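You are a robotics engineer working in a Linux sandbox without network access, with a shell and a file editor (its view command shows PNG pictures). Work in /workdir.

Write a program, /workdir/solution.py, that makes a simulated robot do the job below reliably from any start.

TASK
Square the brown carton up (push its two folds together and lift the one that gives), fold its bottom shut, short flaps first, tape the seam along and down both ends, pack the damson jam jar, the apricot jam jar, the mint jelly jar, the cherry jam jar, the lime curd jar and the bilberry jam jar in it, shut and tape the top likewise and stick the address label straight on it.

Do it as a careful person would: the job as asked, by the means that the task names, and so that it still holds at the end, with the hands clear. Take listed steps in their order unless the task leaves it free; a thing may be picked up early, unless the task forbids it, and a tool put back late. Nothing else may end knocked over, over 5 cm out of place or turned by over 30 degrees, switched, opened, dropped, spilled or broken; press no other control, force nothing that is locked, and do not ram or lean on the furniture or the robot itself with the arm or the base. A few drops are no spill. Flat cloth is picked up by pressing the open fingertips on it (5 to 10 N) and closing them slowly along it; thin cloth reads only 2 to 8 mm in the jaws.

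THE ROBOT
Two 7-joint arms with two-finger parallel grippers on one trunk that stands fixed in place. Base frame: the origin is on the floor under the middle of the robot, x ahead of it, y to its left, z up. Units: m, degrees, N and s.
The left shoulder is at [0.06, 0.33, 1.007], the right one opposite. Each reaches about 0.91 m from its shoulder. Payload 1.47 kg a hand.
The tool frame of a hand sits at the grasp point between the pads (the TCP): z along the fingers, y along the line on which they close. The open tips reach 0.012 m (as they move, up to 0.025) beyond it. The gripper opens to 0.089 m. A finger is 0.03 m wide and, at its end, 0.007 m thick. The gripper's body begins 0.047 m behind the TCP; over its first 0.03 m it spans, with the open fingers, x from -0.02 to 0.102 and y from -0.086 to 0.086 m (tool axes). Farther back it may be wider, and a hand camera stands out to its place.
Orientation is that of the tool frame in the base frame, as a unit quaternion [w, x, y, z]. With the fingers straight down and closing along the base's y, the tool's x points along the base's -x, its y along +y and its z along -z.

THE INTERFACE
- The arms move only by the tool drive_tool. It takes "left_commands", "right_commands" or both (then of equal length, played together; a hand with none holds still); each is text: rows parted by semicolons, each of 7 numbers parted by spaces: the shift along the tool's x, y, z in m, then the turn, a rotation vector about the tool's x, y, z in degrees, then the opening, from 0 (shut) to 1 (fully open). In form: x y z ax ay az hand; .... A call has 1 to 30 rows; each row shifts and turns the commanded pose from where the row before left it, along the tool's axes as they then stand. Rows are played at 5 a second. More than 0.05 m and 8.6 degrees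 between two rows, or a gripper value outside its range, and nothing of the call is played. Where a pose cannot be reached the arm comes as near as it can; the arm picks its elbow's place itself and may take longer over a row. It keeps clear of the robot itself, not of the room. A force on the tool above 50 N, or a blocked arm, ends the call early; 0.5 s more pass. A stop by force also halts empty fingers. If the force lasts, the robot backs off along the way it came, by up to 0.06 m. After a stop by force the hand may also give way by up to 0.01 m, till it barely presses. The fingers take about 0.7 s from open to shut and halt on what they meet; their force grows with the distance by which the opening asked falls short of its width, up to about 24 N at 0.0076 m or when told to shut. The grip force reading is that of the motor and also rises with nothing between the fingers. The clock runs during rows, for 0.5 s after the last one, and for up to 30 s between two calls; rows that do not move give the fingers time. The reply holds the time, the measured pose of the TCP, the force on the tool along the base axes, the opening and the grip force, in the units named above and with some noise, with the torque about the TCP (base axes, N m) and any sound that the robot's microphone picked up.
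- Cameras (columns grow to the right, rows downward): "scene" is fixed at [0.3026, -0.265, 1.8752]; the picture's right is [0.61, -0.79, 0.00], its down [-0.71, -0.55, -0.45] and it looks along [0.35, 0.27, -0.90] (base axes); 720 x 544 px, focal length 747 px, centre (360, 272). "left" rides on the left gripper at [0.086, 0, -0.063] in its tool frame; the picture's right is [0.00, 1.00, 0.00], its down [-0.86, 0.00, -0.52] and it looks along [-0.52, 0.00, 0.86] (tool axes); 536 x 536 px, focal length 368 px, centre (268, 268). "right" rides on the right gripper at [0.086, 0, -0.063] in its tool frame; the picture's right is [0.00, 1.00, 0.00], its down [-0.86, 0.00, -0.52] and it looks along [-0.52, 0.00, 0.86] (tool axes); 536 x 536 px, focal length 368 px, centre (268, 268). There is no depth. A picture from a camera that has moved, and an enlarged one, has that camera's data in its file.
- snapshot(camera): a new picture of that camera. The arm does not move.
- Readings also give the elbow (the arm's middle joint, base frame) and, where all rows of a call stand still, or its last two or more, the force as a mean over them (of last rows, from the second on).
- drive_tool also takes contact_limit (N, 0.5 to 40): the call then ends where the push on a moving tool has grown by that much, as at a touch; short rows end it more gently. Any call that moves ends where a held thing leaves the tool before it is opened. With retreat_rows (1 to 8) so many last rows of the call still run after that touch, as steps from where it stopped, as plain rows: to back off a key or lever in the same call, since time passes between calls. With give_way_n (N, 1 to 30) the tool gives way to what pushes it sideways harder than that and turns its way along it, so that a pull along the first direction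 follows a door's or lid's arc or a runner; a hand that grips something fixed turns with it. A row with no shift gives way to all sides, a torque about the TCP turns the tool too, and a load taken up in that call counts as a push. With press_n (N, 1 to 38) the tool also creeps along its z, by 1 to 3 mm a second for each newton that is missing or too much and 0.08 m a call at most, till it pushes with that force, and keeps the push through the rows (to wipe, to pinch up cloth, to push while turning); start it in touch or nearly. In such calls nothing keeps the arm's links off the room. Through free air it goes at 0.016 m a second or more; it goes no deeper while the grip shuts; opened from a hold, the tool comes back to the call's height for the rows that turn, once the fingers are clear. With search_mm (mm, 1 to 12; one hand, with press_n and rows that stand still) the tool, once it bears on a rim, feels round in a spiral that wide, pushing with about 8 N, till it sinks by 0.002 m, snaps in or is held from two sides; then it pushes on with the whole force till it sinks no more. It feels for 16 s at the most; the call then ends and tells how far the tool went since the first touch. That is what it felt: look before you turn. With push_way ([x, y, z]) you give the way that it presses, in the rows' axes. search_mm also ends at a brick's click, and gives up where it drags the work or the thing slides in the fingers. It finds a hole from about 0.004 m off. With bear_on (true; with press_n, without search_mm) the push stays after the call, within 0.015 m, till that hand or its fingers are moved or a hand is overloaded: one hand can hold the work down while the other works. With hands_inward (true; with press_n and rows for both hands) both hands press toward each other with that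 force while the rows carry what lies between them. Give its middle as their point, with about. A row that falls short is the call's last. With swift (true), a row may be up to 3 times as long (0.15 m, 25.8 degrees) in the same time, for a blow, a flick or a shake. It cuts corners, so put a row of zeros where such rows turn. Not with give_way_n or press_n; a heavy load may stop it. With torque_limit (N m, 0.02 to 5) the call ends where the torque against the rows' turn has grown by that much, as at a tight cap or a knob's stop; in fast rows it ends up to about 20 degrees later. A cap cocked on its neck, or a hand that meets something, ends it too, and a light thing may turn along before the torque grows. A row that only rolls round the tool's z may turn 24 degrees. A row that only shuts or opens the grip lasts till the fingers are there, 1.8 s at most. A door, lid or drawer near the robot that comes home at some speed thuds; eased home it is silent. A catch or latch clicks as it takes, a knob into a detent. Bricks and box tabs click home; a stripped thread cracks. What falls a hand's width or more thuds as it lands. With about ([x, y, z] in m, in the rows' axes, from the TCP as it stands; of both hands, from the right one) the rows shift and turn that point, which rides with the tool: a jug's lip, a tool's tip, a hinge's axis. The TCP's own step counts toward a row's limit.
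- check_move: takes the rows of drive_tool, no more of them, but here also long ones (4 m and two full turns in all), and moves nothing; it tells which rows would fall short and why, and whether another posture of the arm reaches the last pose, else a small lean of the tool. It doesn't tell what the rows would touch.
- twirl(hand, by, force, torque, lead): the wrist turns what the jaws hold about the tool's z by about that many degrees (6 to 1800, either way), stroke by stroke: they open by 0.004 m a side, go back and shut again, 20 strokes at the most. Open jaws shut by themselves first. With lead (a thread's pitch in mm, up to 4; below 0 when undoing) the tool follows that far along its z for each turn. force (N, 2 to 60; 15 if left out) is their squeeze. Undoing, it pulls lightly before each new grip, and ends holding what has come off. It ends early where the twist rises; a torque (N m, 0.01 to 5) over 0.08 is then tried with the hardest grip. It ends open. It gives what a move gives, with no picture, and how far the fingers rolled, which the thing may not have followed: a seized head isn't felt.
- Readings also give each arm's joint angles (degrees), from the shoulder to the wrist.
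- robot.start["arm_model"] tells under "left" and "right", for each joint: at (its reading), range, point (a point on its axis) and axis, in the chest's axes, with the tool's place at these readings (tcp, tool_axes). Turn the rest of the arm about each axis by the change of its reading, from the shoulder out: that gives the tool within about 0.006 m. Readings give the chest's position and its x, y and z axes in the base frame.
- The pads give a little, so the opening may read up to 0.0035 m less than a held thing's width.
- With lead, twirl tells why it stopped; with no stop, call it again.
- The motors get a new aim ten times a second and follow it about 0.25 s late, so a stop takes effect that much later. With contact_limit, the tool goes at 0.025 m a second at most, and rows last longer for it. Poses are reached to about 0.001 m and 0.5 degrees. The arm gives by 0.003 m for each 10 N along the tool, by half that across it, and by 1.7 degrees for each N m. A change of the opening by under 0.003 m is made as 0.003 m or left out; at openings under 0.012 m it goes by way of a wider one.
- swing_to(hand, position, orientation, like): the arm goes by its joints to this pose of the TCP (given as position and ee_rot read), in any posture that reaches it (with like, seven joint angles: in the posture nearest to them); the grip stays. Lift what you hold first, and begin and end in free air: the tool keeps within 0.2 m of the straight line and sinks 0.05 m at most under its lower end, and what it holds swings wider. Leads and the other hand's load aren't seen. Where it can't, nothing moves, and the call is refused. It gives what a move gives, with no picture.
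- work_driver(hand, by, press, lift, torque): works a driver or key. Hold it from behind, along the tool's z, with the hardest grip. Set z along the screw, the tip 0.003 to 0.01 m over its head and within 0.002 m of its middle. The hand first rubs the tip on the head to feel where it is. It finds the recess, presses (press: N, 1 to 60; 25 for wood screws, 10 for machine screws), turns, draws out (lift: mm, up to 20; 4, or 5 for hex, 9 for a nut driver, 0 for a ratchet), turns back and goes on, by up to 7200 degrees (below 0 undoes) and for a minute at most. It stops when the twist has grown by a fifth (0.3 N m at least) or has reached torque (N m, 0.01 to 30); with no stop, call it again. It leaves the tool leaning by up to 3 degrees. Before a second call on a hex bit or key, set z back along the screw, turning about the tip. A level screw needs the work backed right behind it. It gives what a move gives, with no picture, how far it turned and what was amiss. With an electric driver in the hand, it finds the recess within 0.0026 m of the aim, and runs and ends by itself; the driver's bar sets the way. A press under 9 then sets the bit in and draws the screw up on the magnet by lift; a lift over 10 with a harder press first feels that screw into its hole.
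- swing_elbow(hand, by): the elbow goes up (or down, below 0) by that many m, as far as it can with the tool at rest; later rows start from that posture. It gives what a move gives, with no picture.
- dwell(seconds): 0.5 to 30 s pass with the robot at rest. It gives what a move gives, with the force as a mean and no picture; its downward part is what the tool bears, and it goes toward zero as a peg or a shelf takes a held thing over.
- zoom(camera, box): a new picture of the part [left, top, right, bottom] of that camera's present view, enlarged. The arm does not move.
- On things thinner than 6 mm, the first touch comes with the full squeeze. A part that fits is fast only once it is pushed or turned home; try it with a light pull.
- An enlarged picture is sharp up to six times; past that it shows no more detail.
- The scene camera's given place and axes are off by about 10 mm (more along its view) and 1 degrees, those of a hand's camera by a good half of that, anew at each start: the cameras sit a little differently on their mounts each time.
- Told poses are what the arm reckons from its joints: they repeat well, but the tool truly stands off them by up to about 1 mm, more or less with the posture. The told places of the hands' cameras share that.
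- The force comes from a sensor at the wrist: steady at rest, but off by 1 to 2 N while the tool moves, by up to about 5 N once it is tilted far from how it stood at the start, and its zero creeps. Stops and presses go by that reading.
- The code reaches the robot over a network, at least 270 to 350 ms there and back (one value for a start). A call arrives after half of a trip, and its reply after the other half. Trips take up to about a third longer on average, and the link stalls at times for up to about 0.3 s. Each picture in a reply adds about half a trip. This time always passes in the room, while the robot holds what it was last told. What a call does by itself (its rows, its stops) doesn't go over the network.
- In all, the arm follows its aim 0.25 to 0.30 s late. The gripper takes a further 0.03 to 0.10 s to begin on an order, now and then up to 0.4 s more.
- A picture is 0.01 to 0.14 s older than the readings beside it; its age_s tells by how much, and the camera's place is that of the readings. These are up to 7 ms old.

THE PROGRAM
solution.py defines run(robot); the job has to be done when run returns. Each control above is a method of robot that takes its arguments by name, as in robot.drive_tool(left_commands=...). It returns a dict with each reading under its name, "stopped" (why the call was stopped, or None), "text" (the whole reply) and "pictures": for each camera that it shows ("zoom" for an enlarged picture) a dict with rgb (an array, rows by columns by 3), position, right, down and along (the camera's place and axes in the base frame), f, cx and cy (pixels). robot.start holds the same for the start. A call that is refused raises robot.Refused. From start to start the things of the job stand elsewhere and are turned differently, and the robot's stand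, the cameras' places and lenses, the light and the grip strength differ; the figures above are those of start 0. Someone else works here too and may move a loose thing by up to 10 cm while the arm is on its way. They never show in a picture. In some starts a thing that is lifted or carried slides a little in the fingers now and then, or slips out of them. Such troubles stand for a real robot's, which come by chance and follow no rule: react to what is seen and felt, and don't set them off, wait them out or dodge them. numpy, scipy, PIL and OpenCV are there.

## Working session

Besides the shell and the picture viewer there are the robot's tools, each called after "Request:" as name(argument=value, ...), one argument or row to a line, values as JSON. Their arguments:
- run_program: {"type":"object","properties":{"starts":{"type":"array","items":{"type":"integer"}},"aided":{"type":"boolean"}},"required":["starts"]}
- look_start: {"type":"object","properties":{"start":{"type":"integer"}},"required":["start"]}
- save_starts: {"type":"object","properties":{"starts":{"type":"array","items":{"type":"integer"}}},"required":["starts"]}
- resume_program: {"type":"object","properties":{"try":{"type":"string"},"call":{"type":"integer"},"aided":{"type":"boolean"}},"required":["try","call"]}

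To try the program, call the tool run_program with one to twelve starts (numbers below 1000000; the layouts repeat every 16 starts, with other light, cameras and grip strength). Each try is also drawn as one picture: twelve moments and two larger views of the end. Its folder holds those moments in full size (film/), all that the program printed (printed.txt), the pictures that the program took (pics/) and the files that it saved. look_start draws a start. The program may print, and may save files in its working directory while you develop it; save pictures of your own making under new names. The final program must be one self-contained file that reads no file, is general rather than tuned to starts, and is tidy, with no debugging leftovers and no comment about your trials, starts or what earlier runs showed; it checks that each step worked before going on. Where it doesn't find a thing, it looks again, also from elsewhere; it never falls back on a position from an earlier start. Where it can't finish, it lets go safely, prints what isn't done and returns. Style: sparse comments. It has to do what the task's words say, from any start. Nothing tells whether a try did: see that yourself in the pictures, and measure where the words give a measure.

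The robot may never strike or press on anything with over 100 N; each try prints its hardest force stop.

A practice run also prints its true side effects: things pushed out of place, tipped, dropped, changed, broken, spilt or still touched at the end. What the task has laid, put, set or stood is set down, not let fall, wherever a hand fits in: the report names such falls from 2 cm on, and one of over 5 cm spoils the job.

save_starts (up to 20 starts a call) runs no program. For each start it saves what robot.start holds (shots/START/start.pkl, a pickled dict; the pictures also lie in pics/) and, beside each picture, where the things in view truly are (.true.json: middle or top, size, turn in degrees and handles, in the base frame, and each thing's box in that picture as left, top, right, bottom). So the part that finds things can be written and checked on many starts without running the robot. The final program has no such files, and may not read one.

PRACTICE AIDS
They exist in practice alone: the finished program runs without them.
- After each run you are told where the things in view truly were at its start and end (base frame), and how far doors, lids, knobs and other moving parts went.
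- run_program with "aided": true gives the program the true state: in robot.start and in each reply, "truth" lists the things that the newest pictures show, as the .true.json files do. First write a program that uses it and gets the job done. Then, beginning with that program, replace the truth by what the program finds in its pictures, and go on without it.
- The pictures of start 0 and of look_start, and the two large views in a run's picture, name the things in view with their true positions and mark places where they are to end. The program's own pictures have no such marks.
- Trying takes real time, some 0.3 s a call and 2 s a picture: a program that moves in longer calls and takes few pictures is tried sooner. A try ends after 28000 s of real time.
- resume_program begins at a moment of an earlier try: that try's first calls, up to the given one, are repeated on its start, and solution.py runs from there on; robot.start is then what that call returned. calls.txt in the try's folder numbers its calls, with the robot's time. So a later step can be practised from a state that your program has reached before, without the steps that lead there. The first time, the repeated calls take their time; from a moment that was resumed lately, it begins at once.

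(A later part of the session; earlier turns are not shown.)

```bash
cd /workdir/dev; cat p0_core.py
```

```text
"""Erects a carton, packs six jars in it, tapes it shut and labels it."""
import colorsys
import re

import cv2
import numpy as np
from scipy import ndimage
from scipy.optimize import least_squares, linear_sum_assignment, minimize
from scipy.spatial import KDTree
from scipy.spatial.transform import Rotation

A = np.array
norm = np.linalg.norm
X, Y, Z = np.eye(3)
SIDE = {'left': 1, 'right': -1}
TABLE = 0.74
STROKE = 0.0888
WRIST = 0.247
REACH = 0.685
CAMERA = A([0.086, 0, -0.063])
GAZE = A([-0.5174, 0, 0.8557])


class Snag(Exception):
    """A step did not work out."""


class Slip(Snag):
    """A held thing has left the fingers."""


def unit(v):
    return A(v, float) / norm(v)


def cos(deg):
    return np.cos(np.radians(deg))


def sin(deg):
    return np.sin(np.radians(deg))


def wrap(deg, period=360):
    return (deg + period / 2) % period - period / 2


def heading(deg):
    return A([cos(deg), sin(deg), 0])


def azimuth(v):
    return np.degrees(np.arctan2(v[1], v[0]))


def level(p, z):
    return A([p[0], p[1], z])


def rot(axis, deg):
    return Rotation.from_rotvec(unit(axis) * deg, degrees=True).as_matrix()


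def turn_between(R, S):
    return Rotation.from_matrix(R.T @ S).as_rotvec(degrees=True)


def frame(z, x):
    """Tool axes as columns, from the fingers' direction and the camera's side."""
    z = unit(z)
    x = unit(x - z * (x @ z))
    return np.column_stack([x, np.cross(z, x), z])


def hanging(roll, tilt=(0, 0, 0)):
    """Tool axes with the fingers down and the camera toward roll, then tilted by a rotation vector."""
    return Rotation.from_rotvec(tilt, degrees=True).as_matrix() @ frame(-Z, heading(roll))


def tilt_and_roll(R):
    axis = np.cross(-Z, R[:, 2])
    tilt = axis / (norm(axis) + 1e-12) * np.degrees(np.arctan2(norm(axis), -R[2, 2]))
    return tilt, azimuth(Rotation.from_rotvec(-tilt, degrees=True).apply(R[:, 0]))


def tip(opening):
    """How far the fingertips reach beyond the TCP."""
    return np.interp(opening, [0, 0.25, 0.5, 0.75, 1], [0.025, 0.0248, 0.0235, 0.019, 0.012])


def touch(point, normal, R, opening=0.0, gap=0.0):
    """Goal that puts the fingertips on a surface."""
    reach = 0.012 * abs(R[:, 0] @ normal) + (opening * STROKE / 2 + 0.003) * abs(R[:, 1] @ normal) + 0.004
    return point - R[:, 2] * (tip(opening) - 0.004) + normal * (reach + gap), R, opening


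def viewpoint(eye, target, top):
    """Goal that has the hand camera look from eye at target, with the picture's top toward top."""
    R = frame(A(target) - eye, top) @ frame(GAZE, X).T
    return eye - R @ CAMERA, R


class Arms:
    """Moves the hands through goals: (position, axes, opening), where None or nothing means unchanged."""

    def __init__(self, robot):
        self.robot = robot
        self.last = robot.start
        self.heard = []
        self.holding = {}
        self.shoulder = {h: A(self.last['chest position']) + [0.06, 0.33 * s, 0] for h, s in SIDE.items()}
        self.aim = {h: (*self.pose(h), min(1.0, self.gap(h) / STROKE)) for h in SIDE}

    def call(self, name, **kw):
        reply = getattr(self.robot, name)(**kw)
        if 'left_position' in reply:
            self.last = reply
        for sounds in re.findall(r'heard: (.*)', reply['text']):
            self.heard += re.findall(r'\w+', sounds)
        return reply

    def pose(self, h):
        w, x, y, z = self.last[h + '_ee_rot']
        return A(self.last[h + '_position']), Rotation.from_quat([x, y, z, w]).as_matrix()

    def gap(self, h):
        return self.last[h + '_opening']

    def force(self, h):
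        return A(self.last[h + '_wrist_force'])

    def stretch(self, h, p, R):
        return p - WRIST * R[:, 2] - self.shoulder[h]

    def reaches(self, h, p, R, *_):
        return norm(self.stretch(h, p, R)) < REACH

    def within_reach(self, h, p, R, opening=None):
        """The goal, with the hand tipped toward its shoulder as far as it takes to reach it."""
        for _ in range(30):
            if self.reaches(h, p, R):
                break
            R = rot(np.cross(R[:, 2], p - self.shoulder[h]), 2) @ R
        return p, R, opening

    def swivel(self, h, start, goal):
        """Axes along a leg; wide turns go the way round that keeps the wrist off its end stop."""
        turn = turn_between(start[1], goal[1])
        if norm(turn) < 45:
            return lambda t: start[1] @ Rotation.from_rotvec(t * turn, degrees=True).as_matrix()
        ends = []
        for p, R, _ in (start, goal):
            tilt, roll = tilt_and_roll(R)
            out = azimuth(self.stretch(h, p, R) + 0.1 * X)
            wound = wrap(roll - out)
            joint = SIDE[h] * self.last[h + '_joint angles'][6]
            if R is start[1] and norm(turn_between(R, self.pose(h)[1])) < 5 and abs(wound - joint) > 270:
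                wound += 360 * np.sign(joint)
            ends.append(np.r_[out + wound, tilt])
        mix = lambda t: ends[0] + t * (ends[1] - ends[0])
        return lambda t: hanging(mix(t)[0], mix(t)[1:])

    def trace(self, goals, step, turn):
        """Cuts the way into rows, drawing the wrist in where a turn would carry it out of reach."""
        poses = {h: [self.aim[h]] for h in goals}
        for k in range(max(map(len, goals.values()))):
            legs, rows = {}, 1
            for h, way in goals.items():
                start = poses[h][-1]
                wanted = (*way[k], None, None, None) if k < len(way) else (None,) * 3
                goal = [a if b is None else b for a, b in zip(start, wanted)]
                axes = self.swivel(h, start, goal)
                swept = 10 * max(norm(turn_between(axes(t), axes(t + 0.1))) for t in (0, 0.45, 0.9))
                rows = max(rows, int(np.ceil(max(norm(goal[0] - start[0]) / step, swept / turn) - 1e-3)))
                legs[h] = start, goal, axes
            for h, (start, goal, axes) in legs.items():
                most = max(REACH - 0.01, *(norm(self.stretch(h, p, R)) for p, R, _ in (start, goal)))
                for t in np.arange(1, rows + 1) / rows:
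                    p, R = start[0] + t * (goal[0] - start[0]), axes(t)
                    out = self.stretch(h, p, R)
                    poses[h].append((p - out * max(0, 1 - most / norm(out)), R, start[2] + t * (goal[2] - start[2])))
        return poses

    def go(self, goals, step=0.04, turn=8.0, hold=0, **options):
        """Plays the hands' lists of goals together. Tells whether a touch ended the move."""
        poses = self.trace(goals, step, turn)
        for way in poses.values():
            way += [way[-1]] * hold
        total = len(way) - 1
        for first in range(0, total, 30):
            rows = {h + '_commands': ';'.join(map(self.row, way[first:first + 30], way[first + 1:])) for h, way in poses.items()}
            reply = self.call('drive_tool', **rows, **options)
            stopped = reply['stopped']
            at = re.search(r'stopped in row (\d+)', reply['text'])
            done = min(first + (int(at[1]) if at else 30), total)
            self.aim.update({h: way[done] for h, way in poses.items()})
            if not stopped and 'out of reach' not in reply['text']:
                self.check_holds()
                continue
            # Any stop takes the push off both hands.
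            pushing = {h: [aim] for h, aim in self.aim.items() if h not in poses and norm(aim[0] - self.pose(h)[0]) > 0.002}
            self.aim = {h: (*self.pose(h), aim[2]) for h, aim in self.aim.items()}
            self.check_holds()
            if not stopped or 'contact_limit' not in options and 'left the tool' not in stopped:
                raise Snag(stopped or 'a hand did not reach its goal')
            if 'left the tool' in stopped:
                rest = {h: way[done:] for h, way in poses.items()}
                return self.go({**pushing, **rest}, min(0.045, max(step, 0.01) * 1.1), 8.3, **options)
            if pushing:
                self.go(pushing)
            return True
        return False

    def check_holds(self):
        for h, width in self.holding.items():
            if self.gap(h) < width - 0.008:
                del self.holding[h]
                raise Slip('a thing slipped out of the %s hand' % h)

    @staticmethod
    def row(a, b):
        return ' '.join('%.5f' % v for v in (*a[1].T @ (b[0] - a[0]), *turn_between(a[1], b[1]), b[2]))

    def move(self, h, p=None, R=None, opening=None, **options):
        return self.go({h: [(p, R, opening)]}, **options)

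    def both(self, steps, **options):
        return self.go({h: [s[h] for s in steps] for h in SIDE}, **options)

    def shifted(self, h, by):
        return (self.aim[h][0] + by,)

    def snap(self, camera):
        return self.call('snapshot', camera=camera)['pictures'][camera]

    def grip(self, h, width):
        self.move(h, opening=max(0, width - 0.016) / STROKE, hold=4)
        if abs(self.gap(h) - width) > 0.005:
            raise Snag('the %s hand missed its grip' % h)
        self.holding[h] = width

    def release(self, h, gap):
        self.holding.pop(h, None)
        self.move(h, opening=gap / STROKE, hold=3)

    def rest(self):
        """Brings both hands to their resting places, with the elbows up."""
        homes = {h: (A([0.42, 0.33 * s, 1.12]), hanging(0), 1.0) for h, s in SIDE.items()}
        self.go({h: [(level(self.aim[h][0], max(self.aim[h][0][2], 1.08)),), homes[h]] for h in SIDE})
        for h, (p, R, _) in homes.items():
            if abs(A(self.last[h + '_joint angles'])[[0, 2, 4]]).max() > 25:
                x, y, z, w = Rotation.from_matrix(R).as_quat()
                try:
                    self.call('swing_to', hand=h, position=p.tolist(), orientation=[w, x, y, z], like=[0, 0, 0, 110, 0, 70, 0])
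                    self.aim[h] = (*self.pose(h), 1.0)
                except self.robot.Refused:
                    pass
```

```bash
cd /workdir/dev; cat p1_vision.py
```

```text
JARS = {'damson jam': 262, 'apricot jam': 33, 'mint jelly': 145, 'cherry jam': 357, 'lime curd': 54, 'bilberry jam': 214}
LID = 0.805
LID_RADIUS = 0.023


def ring(count):
    angles = np.arange(count) * 360 / count
    return np.column_stack([cos(angles), sin(angles), np.zeros(count)])


def blur(image, sigma):
    return cv2.GaussianBlur(image, (0, 0), sigma)


def sample(image, uv):
    """Interpolated values of an image at (column, row) places."""
    flat = np.float32(uv).reshape(-1, 2)
    size = len(flat)
    grid = np.resize(flat, (-(-size // 1000), 1000, 2))
    values = cv2.remap(image, grid, None, cv2.INTER_LINEAR, borderMode=cv2.BORDER_REPLICATE)
    return values.reshape(-1, *image.shape[2:])[:size].reshape(*uv.shape[:-1], *image.shape[2:])


def tones(rgb):
    """Lightness, redness and yellowness, as logarithms so that the light's strength drops out."""
    r, g, b = np.moveaxis(np.log(rgb + 8), -1, 0)
    return np.stack([(r + g + b) / 3, r - g, g - b], -1)


def peaks(score, least, apart):
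    rows, columns = np.nonzero((score >= ndimage.maximum_filter(score, apart)) & (score > least))
    return sorted(zip(rows, columns), key=lambda at: -score[at])


class View:
    """A hand camera's picture, with the camera's place corrected for how it sits on its mount."""

    def __init__(self, picture, hand, gap, mount):
        self.hand = hand
        self.rgb = np.float32(picture['rgb'])
        self.smoothed = {}
        self.told = A(picture['position']), np.column_stack([picture[k] for k in ('right', 'down', 'along')])
        self.f, self.centre = picture['f'], A([picture['cx'], picture['cy']])
        self.remount(mount)
        self.open = self.clear_of_fingers(gap)

    def remount(self, mount):
        self.eye = self.told[0] + self.told[1] @ mount[:3]
        self.axes = self.told[1] @ Rotation.from_rotvec(mount[3:]).as_matrix()

    def clear_of_fingers(self, gap):
        mask = np.ones(self.rgb.shape[:2], np.float32)
        axes = np.column_stack([Y, np.cross(GAZE, Y), GAZE])
        for s in (-1, 1):
            corners = A([[x, s * (gap / 2 + y), z] for x in (-0.016, 0.016)
                         for y, z in ((0, tip(gap / STROKE)), (0.008, tip(gap / STROKE)), (0.03, -0.04), (-0.01, -0.05))])
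            seen = (corners - CAMERA) @ axes
            cv2.fillConvexPoly(mask, cv2.convexHull(np.int32(self.centre + self.f * seen[:, :2] / seen[:, 2:])), 0)
        mask = cv2.erode(mask, np.ones((45, 45)))
        mask[:2] = mask[-2:] = mask[:, :2] = mask[:, -2:] = 0
        return mask

    def project(self, points):
        seen = (points - self.eye) @ self.axes
        return self.centre + self.f * seen[..., :2] / np.maximum(seen[..., 2:], 1e-3)

    def on_plane(self, uv, z):
        ray = self.axes @ np.r_[(uv - self.centre) / self.f, 1]
        return self.eye + ray * (z - self.eye[2]) / ray[2]

    def colours(self, points):
        return sample(self.rgb, self.project(points))

    def tones(self, sigma):
        if sigma not in self.smoothed:
            self.smoothed[sigma] = blur(tones(self.rgb), sigma)
        return self.smoothed[sigma]

    def shows(self, points):
        return sample(self.open, self.project(points)) > 0.99

    def overhead(self, z, pitch, reach=0.42):
        """The picture laid on a level plane: places, colours and where they are valid."""
        steps = np.arange(-reach, reach, pitch)
        x, y = np.meshgrid(self.eye[0] + steps, self.eye[1] + steps, indexing='ij')
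        places = np.dstack([x, y, np.full_like(x, z)])
        return places, self.colours(places), self.shows(places)


def disc_contrast(image, inner, outer):
    """How far an image falls off outward, on all but a few sides, around each pixel."""
    at = lambda shift: np.roll(image, tuple(-np.round(shift[:2]).astype(int)), (0, 1))
    falls = np.sort([at(inner * d) - at(outer * d) for d in ring(16)], 0)
    return falls[2:8].mean(0)


def fit_circle(view, centre, radius, channel, slack=0.005):
    """Middle of a level disc that is brighter in channel than what lies round it, and the share of its rim found."""
    spokes = ring(48)
    radii = radius + np.arange(-slack, slack, 0.00025)
    for _ in range(2):
        profile = channel(view.colours(centre + spokes[:, None] * radii[:, None]))
        fall = -ndimage.gaussian_filter(profile, (0.7, 3), order=(0, 1), mode=('wrap', 'nearest'))
        found = radii[fall.argmax(1)] - radius
        miss = lambda q: spokes[:, :2] @ q[:2] + q[2] - found
        fit = least_squares(miss, np.zeros(3), loss='cauchy', f_scale=0.0005)
        centre = centre + np.r_[fit.x[:2], 0]
    return centre, np.mean(abs(fit.fun) < 0.0012) * (abs(fit.x[2]) < 0.002)


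def gingham(view, centre):
    """How strongly a disc is chequered, the colour that its dark checks take away, and how white it is."""
    steps = np.arange(-16, 16) * 0.001
    offsets = np.dstack([*np.meshgrid(steps, steps), np.zeros((32, 32))])
    patch = view.colours(centre + offsets)
    grey = patch.sum(2)
    window = np.outer(np.hanning(32), np.hanning(32))
    power = abs(np.fft.fft2((grey - grey.mean()) * window, (128, 128))) ** 2
    waves = np.hypot(*np.meshgrid(*[np.fft.fftfreq(128)] * 2))
    crossed = np.minimum(power, np.roll(np.rot90(power), 1, 0))
    checks = crossed[(waves > 1 / 10) & (waves < 1 / 7)].max() / power.sum() * 100
    low, high = np.quantile(grey, [0.3, 0.7])
    light, dark = patch[grey >= high].mean(0), patch[grey <= low].mean(0)
    return checks, 1 - dark / light, np.median(patch.min(2))


def mismatch(name, hues):
    """How far the hues seen on a lid lie from that of the named jar."""
    return np.median([abs(wrap(hue - JARS[name])) for hue in hues if hue is not None] or [25])


def find_lids(view):
    """Middles and hues of the jar lids that a picture shows. A lid in glare has no hue."""
    pitch = 0.002
    places, rgb, valid = view.overhead(LID, pitch)
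    blue = blur(rgb[..., 2], 1.1)
    score = disc_contrast(blue, 0.018 / pitch, 0.028 / pitch) / (blur(blue, 4) + 20) * ndimage.minimum_filter(valid, 27)
    lids = []
    for at in peaks(score, 0.05, 15)[:12]:
        centre, rim = fit_circle(view, places[at], LID_RADIUS, lambda c: c[..., 2] + 0.5 * c[..., 1])
        checks, tint, white = gingham(view, centre)
        chequered = checks > 0.22 and tint.max() > 0.04
        if (chequered and rim > 0.45 or white > 235 and rim > 0.7) and all(norm(centre - other) > 0.03 for other, _ in lids):
            lids.append((centre, 360 * colorsys.rgb_to_hsv(*1 - tint)[0] if chequered else None))
    return lids


def gather(sightings, within):
    """Groups sightings, each of which begins with a place, by that place."""
    groups = []
    for sighting in sightings:
        near = [g for g in groups if norm(np.mean([s[0] for s in g], 0) - sighting[0]) < within]
        if near:
            near[0].append(sighting)
        else:
            groups.append([sighting])
    return groups


def calibrate(views):
    """How the two cameras sit on their mounts, such that all pictures agree on where the lids are."""
    groups = gather([(c, view, view.project(c)) for view in views for c, _ in find_lids(view)], 0.035)
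    leeway = np.tile([0.006] * 3 + [0.012] * 3, 2)

    def miss(q):
        for view in views:
            view.remount(q[:6] if view.hand == 'left' else q[6:])
        places = [A([view.on_plane(uv, LID) for _, view, uv in group]) for group in groups]
        return np.concatenate([(p - p.mean(0)).ravel() / 0.0005 for p in places] + [0.5 * q / leeway])

    q = least_squares(miss, np.zeros(12), x_scale=leeway).x
    q = least_squares(miss, q, x_scale=leeway, loss='cauchy', f_scale=2).x
    return {'left': q[:6], 'right': q[6:]}


def place(points, poses):
    """Points of a thing's own frame, for each of its poses (x, y, yaw)."""
    x, y, yaw = np.moveaxis(A(poses, float)[..., None, :], -1, 0)
    a, b, z = np.moveaxis(A(points, float), -1, 0)
    c, s = cos(yaw), sin(yaw)
    return np.stack(np.broadcast_arrays(x + c * a - s * b, y + s * a + c * b, z), -1)


def sides(corners):
    return list(zip(corners, np.roll(corners, -1, 0)))


def rectangle(x0, x1, y0, y1, z):
    return A([[x0, y0, z], [x1, y0, z], [x1, y1, z], [x0, y1, z]])


class Outline:
    """A thing's edges, in short pieces. A step tells how the tones change from an edge's right to its left."""

    def __init__(self, edges, step=None, panels=(), piece=0.04):
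        pieces = []
        for a, b in edges:
            count = max(1, round(norm(b - a) / piece))
            along = (np.arange(4 * count) + 0.5) / (4 * count)
            pieces.append((a + along[:, None] * (b - a)).reshape(count, 4, 3))
        self.pieces = np.concatenate(pieces)
        self.step, self.panels = step, panels

    def unhidden(self, view, pose):
        points = place(self.pieces.reshape(-1, 3), pose)
        seen = view.shows(points)
        for panel in self.panels:
            corner, a, _, b = place(panel, pose)
            normal = unit(np.cross(a - corner, b - corner))
            depth = (points - corner) @ normal
            share = depth / (depth - (view.eye - corner) @ normal + 1e-9)
            hit = points + share[:, None] * (view.eye - points) - corner
            inside = [abs(hit @ side / (side @ side) - 0.5) < 0.5 - 0.003 / norm(side) for side in (a - corner, b - corner)]
            seen &= ~((abs(depth) > 0.005) & (share > 0) & (share < 1) & inside[0] & inside[1])
        return self.pieces[seen.reshape(-1, 4).all(1)]

    def strengths(self, view, pieces, poses, sigma):
        uv = view.project(place(pieces.reshape(-1, 3), poses)).reshape(len(poses), -1, 4, 2)
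        run = uv[:, :, 3:] - uv[:, :, :1]
        left = run[..., ::-1] * [1, -1] / (norm(run, axis=-1, keepdims=True) + 1e-6) * 1.2 * sigma
        change = (sample(view.tones(sigma), uv + left) - sample(view.tones(sigma), uv - left)).mean(2)
        size = norm(change * [1, 2, 2], axis=-1) if self.step is None else change @ self.step
        return size / (abs(size) + 0.15)

    def fit(self, views, pose, slack, turn):
        """The best pose within slack and turn of the given one, and how well the edges show there."""
        pose, span = A(pose, float), A([slack, slack, turn])
        radius = norm(self.pieces[..., :2], axis=-1).max()
        for sigma in (4, 2, 1, 1):
            pitch = A([1, 1, np.degrees(1 / radius)]) * min(0.0013 * sigma, span[0] / 3)
            grids = [np.arange(-n, n + 1) * p for n, p in zip(np.ceil(span / pitch), pitch)]
            poses = pose + np.stack(np.meshgrid(*grids), -1).reshape(-1, 3)
            seen = [(view, self.unhidden(view, pose)) for view in views]
            seen = [(view, pieces) for view, pieces in seen if len(pieces)]
            count = sum(len(pieces) for _, pieces in seen)
            if count < len(self.pieces) / 5:
                return pose, 0.0
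            score = np.concatenate([sum(self.strengths(view, pieces, batch, sigma).sum(1) for view, pieces in seen)
                                    for batch in np.array_split(poses, 1 + len(poses) // 2000)]) / count
            pose, span = poses[score.argmax()], 1.2 * pitch
        return pose, score.max()


class Plan:
    """The table top seen from above, put together from several pictures."""
    PITCH = 0.004

    def __init__(self, views):
        self.xs, self.ys = np.arange(0.2, 1.05, self.PITCH), np.arange(-0.8, 0.8, self.PITCH)
        x, y = np.meshgrid(self.xs, self.ys, indexing='ij')
        self.places = np.dstack([x, y, np.full_like(x, TABLE)])
        layers = np.ma.masked_array([sample(view.tones(1), view.project(self.places)) for view in views],
                                    [np.dstack([~view.shows(self.places)] * 3) for view in views])
        self.tones = np.float32(np.ma.median(layers, 0).filled(0))
        self.light, self.red, self.yellow = np.moveaxis(self.tones, -1, 0)
        self.brown = (self.yellow > 0.16) & (self.yellow > self.red - 0.12)

    def at(self, image, points):
        return sample(np.float32(image), (points[..., 1::-1] - [self.ys[0], self.xs[0]]) / self.PITCH)

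    def front_edge(self):
        share = self.brown[self.xs < 0.6][:, abs(self.ys + 0.05) < 0.5].mean(1)
        return self.xs[np.cumsum(share - 0.45).argmin()] + self.PITCH / 2

    def free_top(self, edge):
        """Places for a jar's lid that lie well inside the table's top."""
        top = ndimage.binary_closing(self.brown, iterations=3)[self.xs > edge + 0.02][:40].mean(0) > 0.4
        left, right = self.ys[ndimage.binary_opening(top, iterations=5)][[-1, 0]]
        return block([edge + 0.045, right + 0.05, LID], [0.8, left - 0.05, LID], 0.012)[::2]

    def card(self):
        """The two ends of the instruction card's foot."""
        white = (abs(self.yellow) < 0.16) & (abs(self.red) < 0.16) & (self.light > np.median(self.light[self.brown]) - 0.3)
        white &= self.places[..., 0] > self.front_edge() + 0.2
        white = ndimage.binary_opening(ndimage.binary_closing(white, iterations=2), iterations=2)
        parts, count = ndimage.label(white)
        if not count:
            return None
        part = parts == 1 + np.bincount(parts.ravel())[1:].argmax()
        columns = np.nonzero(part.any(0))[0]
        foot = self.places[part.argmax(0)[columns], columns, :2]
        if len(foot) < 50:
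            return None
        lines = [(a, unit(b - a)) for a, b in zip(foot[::2], foot[30::2])]
        on_line = max((abs((foot - a) @ [d[1], -d[0]]) < 0.007 for a, d in lines), key=np.sum)
        line, ends = np.polyfit(foot[on_line, 1], foot[on_line, 0], 1), foot[on_line][[0, -1], 1]
        return np.column_stack([np.polyval(line, ends), ends, [TABLE] * 2])


def flat_outline():
    half = [(0.133, 0.035), (0.133, 0.202), (0.05, 0.202), (0.05, 0.206)]
    half = [(0.05, -0.206), (0.05, -0.202), (0.137, -0.202), (0.137, 0.035)] + half
    corners = A([(x, y, TABLE + 0.007) for x, y in half + [(-x, y) for x, y in half[::-1]]])
    edges = [(a, b) for a, b in sides(corners) if norm(b - a) > 0.01]
    return Outline(edges, A([0, -0.5, -1.5]))


def find_flat(views):
    """Pose of the flat carton; its x runs from the bottom flaps to the top flaps."""
    plan = Plan(views)
    inner, outer = (Outline(sides(rectangle(-0.137 - m, 0.137 + m, -0.205 - m, 0.205 + m, 0)), piece=1).pieces.reshape(-1, 3) for m in (-0.01, 0.01))
    poses = np.stack(np.meshgrid(np.arange(0.44, 0.8, 0.008), np.arange(-0.3, 0.25, 0.008), np.arange(-45, 46, 3)), -1).reshape(-1, 3)
    within, without = place(inner, poses), place(outer, poses)
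    contrast = np.clip(abs(plan.at(plan.yellow, without) - plan.at(plan.yellow, within)), 0, 0.12) * plan.at(plan.brown, within)
    score = contrast.mean(1) - plan.at(plan.yellow, within).std(1)
    return flat_outline().fit(views, poses[score.argmax()], 0.012, 4)


def find_gun(views):
    """Pose of the lying tape gun: its roller's place, and the way from its handle to there."""
    redness = lambda rgb: tones(rgb) @ np.float32([0, 1, -1])
    hubs = []
    for view in views:
        places, rgb, valid = view.overhead(0.798, 0.003)
        score = disc_contrast(blur(redness(rgb), 1), 9, 14) * ndimage.minimum_filter(valid, 25)
        for at in peaks(score, 0.4, 15)[:1]:
            centre, rim = fit_circle(view, places[at], 0.0365, redness)
            if rim > 0.6:
                hubs.append((centre, view))
    if not hubs:
        return None
    group = max(gather(hubs, 0.02), key=len)
    hub = np.mean([centre for centre, _ in group], 0)
    yaws = np.arange(-180, 180, 0.25)
    poses = np.column_stack([np.tile(hub[:2], (len(yaws), 1)), yaws])
    score = 0
    for _, view in group:
        lines = [place([[a, b - 0.027, 0.778] for a in np.linspace(-0.17, -0.08, 10)], poses) for b in (-0.006, 0.006, -0.019, 0.019)]
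        red = [np.clip(redness(view.colours(line)), -0.1, 0.6) for line in lines]
        score += ((red[0] + red[1] - red[2] - red[3]) * view.shows(lines[0])).mean(1)
    yaw = yaws[ndimage.gaussian_filter1d(score, 6, mode='wrap').argmax()]
    return np.r_[place([[0.1055, -0.058, 0]], [*hub[:2], yaw])[0, :2], yaw]


def find_label(views, z=0.816, near=None):
    """Pose of the label, with its x from the bar code to the heading."""
    white = Outline(sides(rectangle(-0.057, 0.057, -0.038, 0.038, z)), A([0.5, -0.5, -0.5]))
    band = Outline(sides(rectangle(-0.026, -0.010, -0.033, 0.033, z)), A([0, 1, -0.5]))
    found = []
    for view in views:
        places, rgb, valid = view.overhead(z, 0.004)
        blue = np.log(rgb[..., 2] + 30)
        score = disc_contrast(blur(blue, 2), 6, 16) * ndimage.minimum_filter(valid, 15)
        for at in peaks(score, 0.15, 15)[:3] if near is None else [None]:
            pose, fit = white.fit([view], [*(places[at] if near is None else near)[:2], 0], 0.025, 90)
            ways = A([pose, pose + [0, 0, 180]])
            red = band.strengths(view, band.pieces, ways, 2).mean(1)
            found.append((fit + red.max(), ways[red.argmax()]))
    if not found:
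        return None, 0
    score, pose = max(found, key=lambda f: f[0])
    pose, fit = white.fit(views, pose, 0.004, 3)
    return np.r_[pose[:2], wrap(pose[2])], score
```

```bash
cd /workdir/dev; sed -n 1,330p p2_job.py
```

```text
JAR_WIDTH = 0.05
JAR_GRIP = 0.8
SLOTS = [(-0.018, 0.05), (0.052, 0.05), (-0.052, 0), (0.017, 0), (-0.018, -0.05), (0.052, -0.05)]
# The carton is measured from the middle of its walls, with x along the seam.
LONG, WIDE, HIGH = 0.123, 0.089, 0.0525
ON_FLAPS, UPRIGHT, LYING = 0.876, 0.7925, 0.828
WORK_YAW = -12
GUN_GRIP = A([-0.186, 0.032, 0.772])
ROLLER = A([0.186, 0.032, 0.003])
ROLLER_RADIUS = 0.0125
FEEDER_TOP = 0.816


def seat(pose, z, turn=np.eye(3)):
    """A function that takes a goal from a thing's own frame into the base frame."""
    axes = rot(Z, pose[2]) @ turn
    return lambda p, R, opening=None: (level(pose, z) + axes @ p, axes @ R, opening)


def pair(at, goals):
    return {h: at(*goal) for h, goal in goals.items()}


def moved(goal, by):
    return (goal[0] + by, *goal[1:])


def backed(goal, distance):
    return moved(goal, -distance * goal[1][:, 2])


def block(low, high, pitch=0.015):
    grids = [np.linspace(a, b, 2 + int((b - a) / pitch)) for a, b in zip(low, high)]
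    return np.stack(np.meshgrid(*grids), -1).reshape(-1, 3)


def hand_distance(points, goals):
    """How near a hand comes to each of the points on its way through the goals."""
    nearest = np.full(len(points), np.inf)
    for p, R, opening in goals:
        w = opening * STROKE / 2
        boxes = A([[[-0.016, w, -0.012], [0.016, w + 0.008, tip(opening)]], [[-0.016, w, -0.03], [0.016, w + 0.022, -0.012]],
                   [[-0.02, 0, -0.06], [0.02, w + 0.04, -0.03]], [[-0.04, 0, -0.3], [0.04, 0.05, -0.047]],
                   [[-0.057, 0, -0.121], [0, 0.03, -0.081]], [[0, 0, -0.095], [0.107, 0.045, -0.06]]])
        seen = (points - p) @ R
        seen[:, 1] = abs(seen[:, 1])
        outside = np.maximum(np.maximum(boxes[:, None, 0] - seen, seen - boxes[:, None, 1]), 0)
        nearest = np.minimum(nearest, norm(outside, axis=-1).min(0))
    return nearest


def clearance(points, goals):
    return hand_distance(points, goals).min(initial=1.0)


def rectangle_distance(points, pose, half):
    seen = (points - level(pose, 0)) @ rot(Z, pose[2])
    return norm(np.maximum(abs(seen[..., :2]) - half, 0), axis=-1)


def fold_grips(angle, squeeze):
    """The hands at the two folds of a carton that has opened by angle, measured from the left fold."""
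    reach = tip(0.5)
    fold = A([0, -0.24 - 0.17 * cos(angle), 0.002 + 0.17 * sin(angle)])
    R = rot(X, np.degrees(np.arctan2(fold[2] - 0.004, -fold[1])) * -1) @ hanging(-90)
    right = fold - R @ [squeeze - 0.015, 0, reach - 0.006 - 0.01 * min(1, angle / 60)]
    lean = 0.9 * max(0, angle - 45)
    L = rot(X, -lean) @ hanging(-90)
    height = 0.0025 + 0.03 * sin(lean)
    inward = squeeze + ((height - 0.004) * cos(angle) / sin(angle) if lean else 0)
    return {'left': (A([0, -inward, height]) - L @ [0.015, 0, reach], L, 0.5), 'right': (right, R, 0.5)}


def squaring(flat, advance, x):
    """The hands' goals that open the flat carton and bring it straight, and where it lies on the way."""
    start = np.r_[place([[0, 0.205, 0]], flat)[0, :2], flat[2]]
    end = A([x, flat[1] + 0.205 - advance, 0])
    steps, covered = [], []
    for angle in np.r_[2:16:1.2, 16:30:2.4, 30:105:3.7]:
        fold = start + (end - start) * (cos(2) - cos(angle)) / (cos(2) - cos(104))
        steps.append(pair(seat(fold, TABLE), fold_grips(angle, np.interp(angle, [16, 30, 60, 90], [0.014, 0.01, 0.004, 0.001]))))
        half = 0.12 + 0.085 * max(0, cos(angle))
        covered.append((np.r_[place([[0, -half, 0]], fold)[0, :2], fold[2]], (0.137, half)))
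    return pair(seat(start, TABLE), fold_grips(2, -0.007)), steps, covered, end


def clasp(half, height, tilt, squeeze, camera):
    """Fingertips on the walls at y = +-half, the hands leaning toward z by tilt and their cameras toward camera * z."""
    corner = 0.012 * np.sign(tilt)
    goals = {}
    for h, s in SIDE.items():
        R = frame(-s * cos(tilt) * Y - sin(tilt) * Z, camera * Z)
        goals[h] = A([0, s * (half + 0.004 - squeeze), height + corner]) - R @ [corner * camera, 0, tip(0.55) - 0.004], R, 0.55
    return goals


def flap_pinches(angle, opening, leans, beyond=0.0):
    """The hands at the edges of the long flaps, which stand outward by angle."""
    goals = {}
    for (h, s), lean in zip(SIDE.items(), leans):
        edge = A([0, s * 0.087, 0.0505]) + rot(X, -s * angle) @ [0, 0, 0.0865 + beyond]
        goals[h] = edge, rot(X, -s * min(angle, 66)) @ rot(Y, -lean) @ hanging(0), opening
    return goals


def on_flap(outward, along, angle, radius):
    """Place and normal on the outside of a flap that is folded in by angle."""
    hinge = outward * (0.121 if outward[0] else 0.087) + Z * (0.047 if outward[0] else 0.0505)
    normal = outward * cos(angle) + Z * sin(angle)
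    return hinge + along + radius * (Z * cos(angle) - outward * sin(angle)) + 0.002 * normal, normal


def short_flap_pushes(angle, gap=0.0):
    """The open left hand pushes the far flap, and ends astride both; the right one pushes the near flap."""
    L = rot(X, -22) @ hanging(-90)
    p = touch(*on_flap(X, 0.022 * Y, angle, 0.0745), L, 0, gap)[0] + 0.013 * L[:, 2] - STROKE / 2 * X
    R = rot(Z, 15) @ rot(Y, -55) @ hanging(0)
    return {'left': (p, L, 1.0), 'right': touch(*on_flap(-X, 0.015 * Y, angle, 0.055), R, 0, gap)}


def long_flap_push(h, angle, gap=0.0):
    s = SIDE[h]
    return touch(*on_flap(s * Y, -0.02 * X, angle, 0.07), rot(X, -55 * s) @ hanging(0), 0, gap)


class Job:
    def __init__(self, robot):
        self.arms = Arms(robot)
        self.mounts = {h: np.zeros(6) for h in SIDE}
        self.jars, self.packed = {}, {}
        self.carton = self.height = None

    # Looking

    def view(self, h):
        return View(self.arms.snap(h), h, self.arms.gap(h), self.mounts[h])

    def look_round(self):
        """Pictures of the whole table, from three places for each hand."""
        ways = {}
        for h, s in SIDE.items():
            ways[h] = [viewpoint(A([0.56, 0.42 * s, 1.22]), [0.6, 0.33 * s, TABLE], -s * Y),
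                       viewpoint(A([0.46, 0.25 * s, 1.27]), [0.53, 0.25 * s, TABLE], X),
                       viewpoint(A([0.54, 0.16 * s, 1.2]), [0.6, 0.26 * s, TABLE], s * Y)][::s]
        views = []
        for k in range(3):
            self.arms.go({h: [(*ways[h][k], 1.0)] for h in SIDE}, hold=1)
            views += [self.view(h) for h in SIDE]
        return views

    def look_down(self, h, target, top, height=0.3):
        eye = target + height * Z
        while not self.arms.reaches(h, *viewpoint(eye, target, top)):
            eye = eye + 0.02 * unit(level(self.arms.shoulder[h] - eye, 0))
        self.arms.move(h, *viewpoint(eye, target, top), 1.0, hold=1)
        return self.view(h)

    def look_at_carton(self, hands=SIDE):
        middle = level(self.carton, self.height)
        goals = {h: viewpoint(middle + [-0.12, 0.24 * SIDE[h], 0.3], middle, Z) for h in hands}
        self.arms.go({h: [(level(self.arms.aim[h][0], max(self.arms.aim[h][0][2], goal[0][2])),), (*goal, 1.0)]
                      for h, goal in goals.items()}, hold=1)
        return [self.view(h) for h in hands]

    def name_jars(self, views):
        """Gives each jar that is not packed yet the place of the lid that matches its colour best."""
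        groups = gather([lid for view in views for lid in find_lids(view)], 0.02)
        groups = [g for g in groups if all(norm(g[0][0] - p) > 0.03 for p in self.packed.values())]
        names = [name for name in JARS if name not in self.packed]
        costs = [[mismatch(name, [hue for _, hue in g]) + 10 / len(g) for g in groups] for name in names]
        if len(groups) < len(names):
            raise Snag('not all jars are to be seen')
        self.jars = {names[i]: np.median([c for c, _ in groups[k]], 0) for i, k in zip(*linear_sum_assignment(costs))}

    def survey(self):
        self.arms.rest()
        views = self.look_round()
        self.mounts = calibrate(views)
        self.name_jars(views)
        plan = Plan(views)
        self.flat, fit = find_flat(views)
        self.gun = find_gun(views)
        self.label, whiteness = find_label(views)
        self.card = plan.card()
        if fit < 0.18 or self.gun is None or whiteness < 0.9:
            raise Snag('the carton, the tape gun or the label is not to be seen')
        edge = plan.front_edge()
        self.spots = plan.free_top(edge)
        self.work = A([np.clip(edge + 0.135, 0.555, 0.6), 0.01, WORK_YAW])

    # Keeping clear

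    def fixtures(self):
        """Points on the things that stay where they are."""
        clouds = [place(block([-0.057, -0.06, TABLE], [0.085, 0.06, FEEDER_TOP]), self.label),
                  place(block([-0.3, 0.018, 0.76], [-0.16, 0.045, 0.785]), self.gun),
                  place(block([-0.16, -0.013, 0.76], [0.013, 0.114, 0.8]), self.gun)]
        if self.card is not None:
            foot = np.linspace(*self.card, 30)
            clouds += [foot + up * A([0.3, 0, 1]) for up in np.arange(0, 0.28, 0.015)]
        return np.concatenate(clouds)

    def obstacles(self, without=None):
        rim = np.concatenate([ring(12) * JAR_WIDTH / 2 - depth * Z for depth in (0, 0.02, 0.04)] + [np.zeros((1, 3))])
        return np.concatenate([self.fixtures()] + [p + rim for name, p in self.jars.items() if name != without])

    def plan_squaring(self):
        """The least shift of the flat carton, and the least advance of its left fold, that leave the hands room."""
        fixtures = self.fixtures()
        shifts = sorted(block([-0.1, -0.12, 0], [0.04, 0.12, 0], 0.0201), key=norm)
        for shift in [np.zeros(3)] + shifts:
            for advance in (0.15, 0.2):
                ready, steps, covered, _ = squaring(self.flat + shift, advance, self.work[0])
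                goals = [(h, goal) for step in [ready] + steps[::3] for h, goal in step.items()]
                if all(self.arms.reaches(h, *goal) for h, goal in goals) and clearance(fixtures, [g for _, g in goals]) > 0.008:
                    return shift, advance, [g for _, g in goals], covered
        raise Snag('there is no room to open the carton')

    def in_the_way(self, spots, goals, covered):
        blocked = hand_distance(spots - 0.023 * Z, goals) < 0.043
        for pose, half in covered:
            blocked |= rectangle_distance(spots, pose, half) < 0.035
        blocked |= rectangle_distance(spots, self.work, (0.5, 0.17)) < 0.06
        blocked |= norm((spots - place([GUN_GRIP], self.gun))[:, :2], axis=1) < 0.1
        return blocked

    # Jars

    def jar_grips(self, h, spot, lean):
        out = azimuth(spot - self.arms.shoulder[h])
        for turn in np.arange(-40, 41, 10) if lean else np.arange(-90, 91, 15):
            goal = level(spot, JAR_GRIP - 0.01 * lean / 45), rot(Z, out + turn) @ rot(Y, -lean) @ hanging(0), 0.85
            if self.arms.reaches(h, *moved(goal, 0.09 * Z)) and norm(self.arms.stretch(h, *goal[:2])) > 0.27:
                yield goal, turn

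    def best_grip(self, name, spot, hands, leans):
        """Hand, goal and lean for holding a jar at spot, and how much room there is."""
        others = self.obstacles(name)
        others = others[norm(others - spot, axis=1) < 0.35]
        choices = []
        for h in hands:
            for lean in leans:
                for goal, turn in self.jar_grips(h, spot, lean):
                    room = clearance(others, [goal, backed(goal, 0.03), backed(goal, 0.06)])
                    merit = min(room, 0.016) - 1e-4 * lean - 2e-5 * abs(turn) + 0.02 * SIDE[h] * spot[1]
                    choices.append((merit, h, goal, lean, room))
        return max(choices, key=lambda c: c[0])[1:] if choices else (None, None, 0, -1)

    def travel(self, h, goal, height, **options):
        """Goes to the goal no lower than height."""
        here = self.arms.aim[h]
        way = [(level(p, max(p[2], height)), R) for p, R, *_ in (here, goal)]
        self.arms.go({h: [self.arms.within_reach(h, *g) for g in way] + [goal]}, **options)

    def pick_jar(self, name, leans, height):
        """Looks at the jar from close by, follows it if it has moved, and takes it."""
        arms = self.arms
        for _ in range(4):
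            h, goal, lean, room = self.best_grip(name, self.jars[name], SIDE, leans)
            if room < 0.002:
                raise Snag('there is no way to grip the %s jar' % name)
            self.travel(h, backed(goal, 0.11), height, hold=1)
            others = [p for other, p in self.jars.items() if other != name]
            lids = [c for c, hue in find_lids(self.view(h)) if mismatch(name, [hue]) < 40
                    and all(norm(c - p) > 0.02 for p in others)]
            if not lids:
                raise Snag('the %s jar is not where it was' % name)
            seen = min(lids, key=lambda c: norm(c - self.jars[name]))
            shift, self.jars[name] = seen - self.jars[name], seen
            if norm(shift) < 0.008:
                break
        else:
            raise Snag('the %s jar does not stay put' % name)
        goal = moved(goal, shift)
        arms.move(h, *backed(goal, 0.055))
        if arms.move(h, *goal, contact_limit=6):
            raise Snag('something is in the way of the %s jar' % name)
        arms.grip(h, JAR_WIDTH)
        return h, lean

    def set_down(self, h, goal, clear):
        """Lowers a held thing from clear above the goal till it stands. Tells how much too high it is."""
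        self.arms.move(h, *moved(goal, clear * Z)[:2])
        self.arms.move(h, *moved(goal, -0.008 * Z)[:2], step=0.005, contact_limit=3)
        return self.arms.pose(h)[0][2] - goal[0][2]

    def parking(self, name, h, lean, blocked):
        """A free place for the jar, from where the upright hand can take it later."""
        spots = self.spots[~blocked]
        spots = spots[[self.arms.reaches(h, level(p, 0.93), hanging(0)) for p in spots]]
        room = KDTree(self.obstacles(name)[:, :2]).query(spots[:, :2])[0]
        merit = np.minimum(room, 0.075) - 0.08 * norm(spots - self.jars[name], axis=1)
        for k in np.argsort(-merit)[:60]:
            _, goal, _, gap = self.best_grip(name, spots[k], [h], [lean])
            if room[k] > 0.036 and gap > 0.008:
                return goal
        raise Snag('there is no free place for the %s jar' % name)

    def make_room(self):
        """Moves the jars that stand in the way, or out of easy reach, to the sides."""
        arms = self.arms
        arms.rest()
        leans = (0, 15, 30, 45)
        for _ in range(12):
            shift, _, goals, covered = self.plan_squaring()
            covered += [(self.flat, (0.137, 0.205))] * bool(shift.any())
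            blocking = self.in_the_way(A(list(self.jars.values())), goals, covered)
            names = [name for (name, p), blocks in zip(self.jars.items(), blocking)
                     if blocks or self.best_grip(name, p, SIDE, [0])[3] < 0.006]
            if not names:
                return
            grips = {name: self.best_grip(name, self.jars[name], SIDE, leans) for name in names}
            name = max(names, key=lambda n: min(grips[n][3], 0.012) + 0.01 * abs(self.jars[n][1]))
            for h in SIDE:
                if h != grips[name][0] and SIDE[h] * arms.aim[h][0][1] < 0.25:
                    self.travel(h, (A([0.42, 0.33 * SIDE[h], 1.05]), hanging(0)), 0.95)
            h, lean = self.pick_jar(name, leans, 0.92)
            goal = self.parking(name, h, lean, self.in_the_way(self.spots, goals, covered))
            self.travel(h, moved(goal, 0.09 * Z)[:2], 0.885)
            self.set_down(h, goal, 0.025)
            arms.release(h, 0.07)
            self.jars[name] = level(goal[0], LID)
            arms.move(h, *backed(goal, 0.09)[:2])
        raise Snag('the jars could not be put out of the way')

    def pack(self, name):
        arms = self.arms
        at = seat(self.carton, JAR_GRIP + 0.005)
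```

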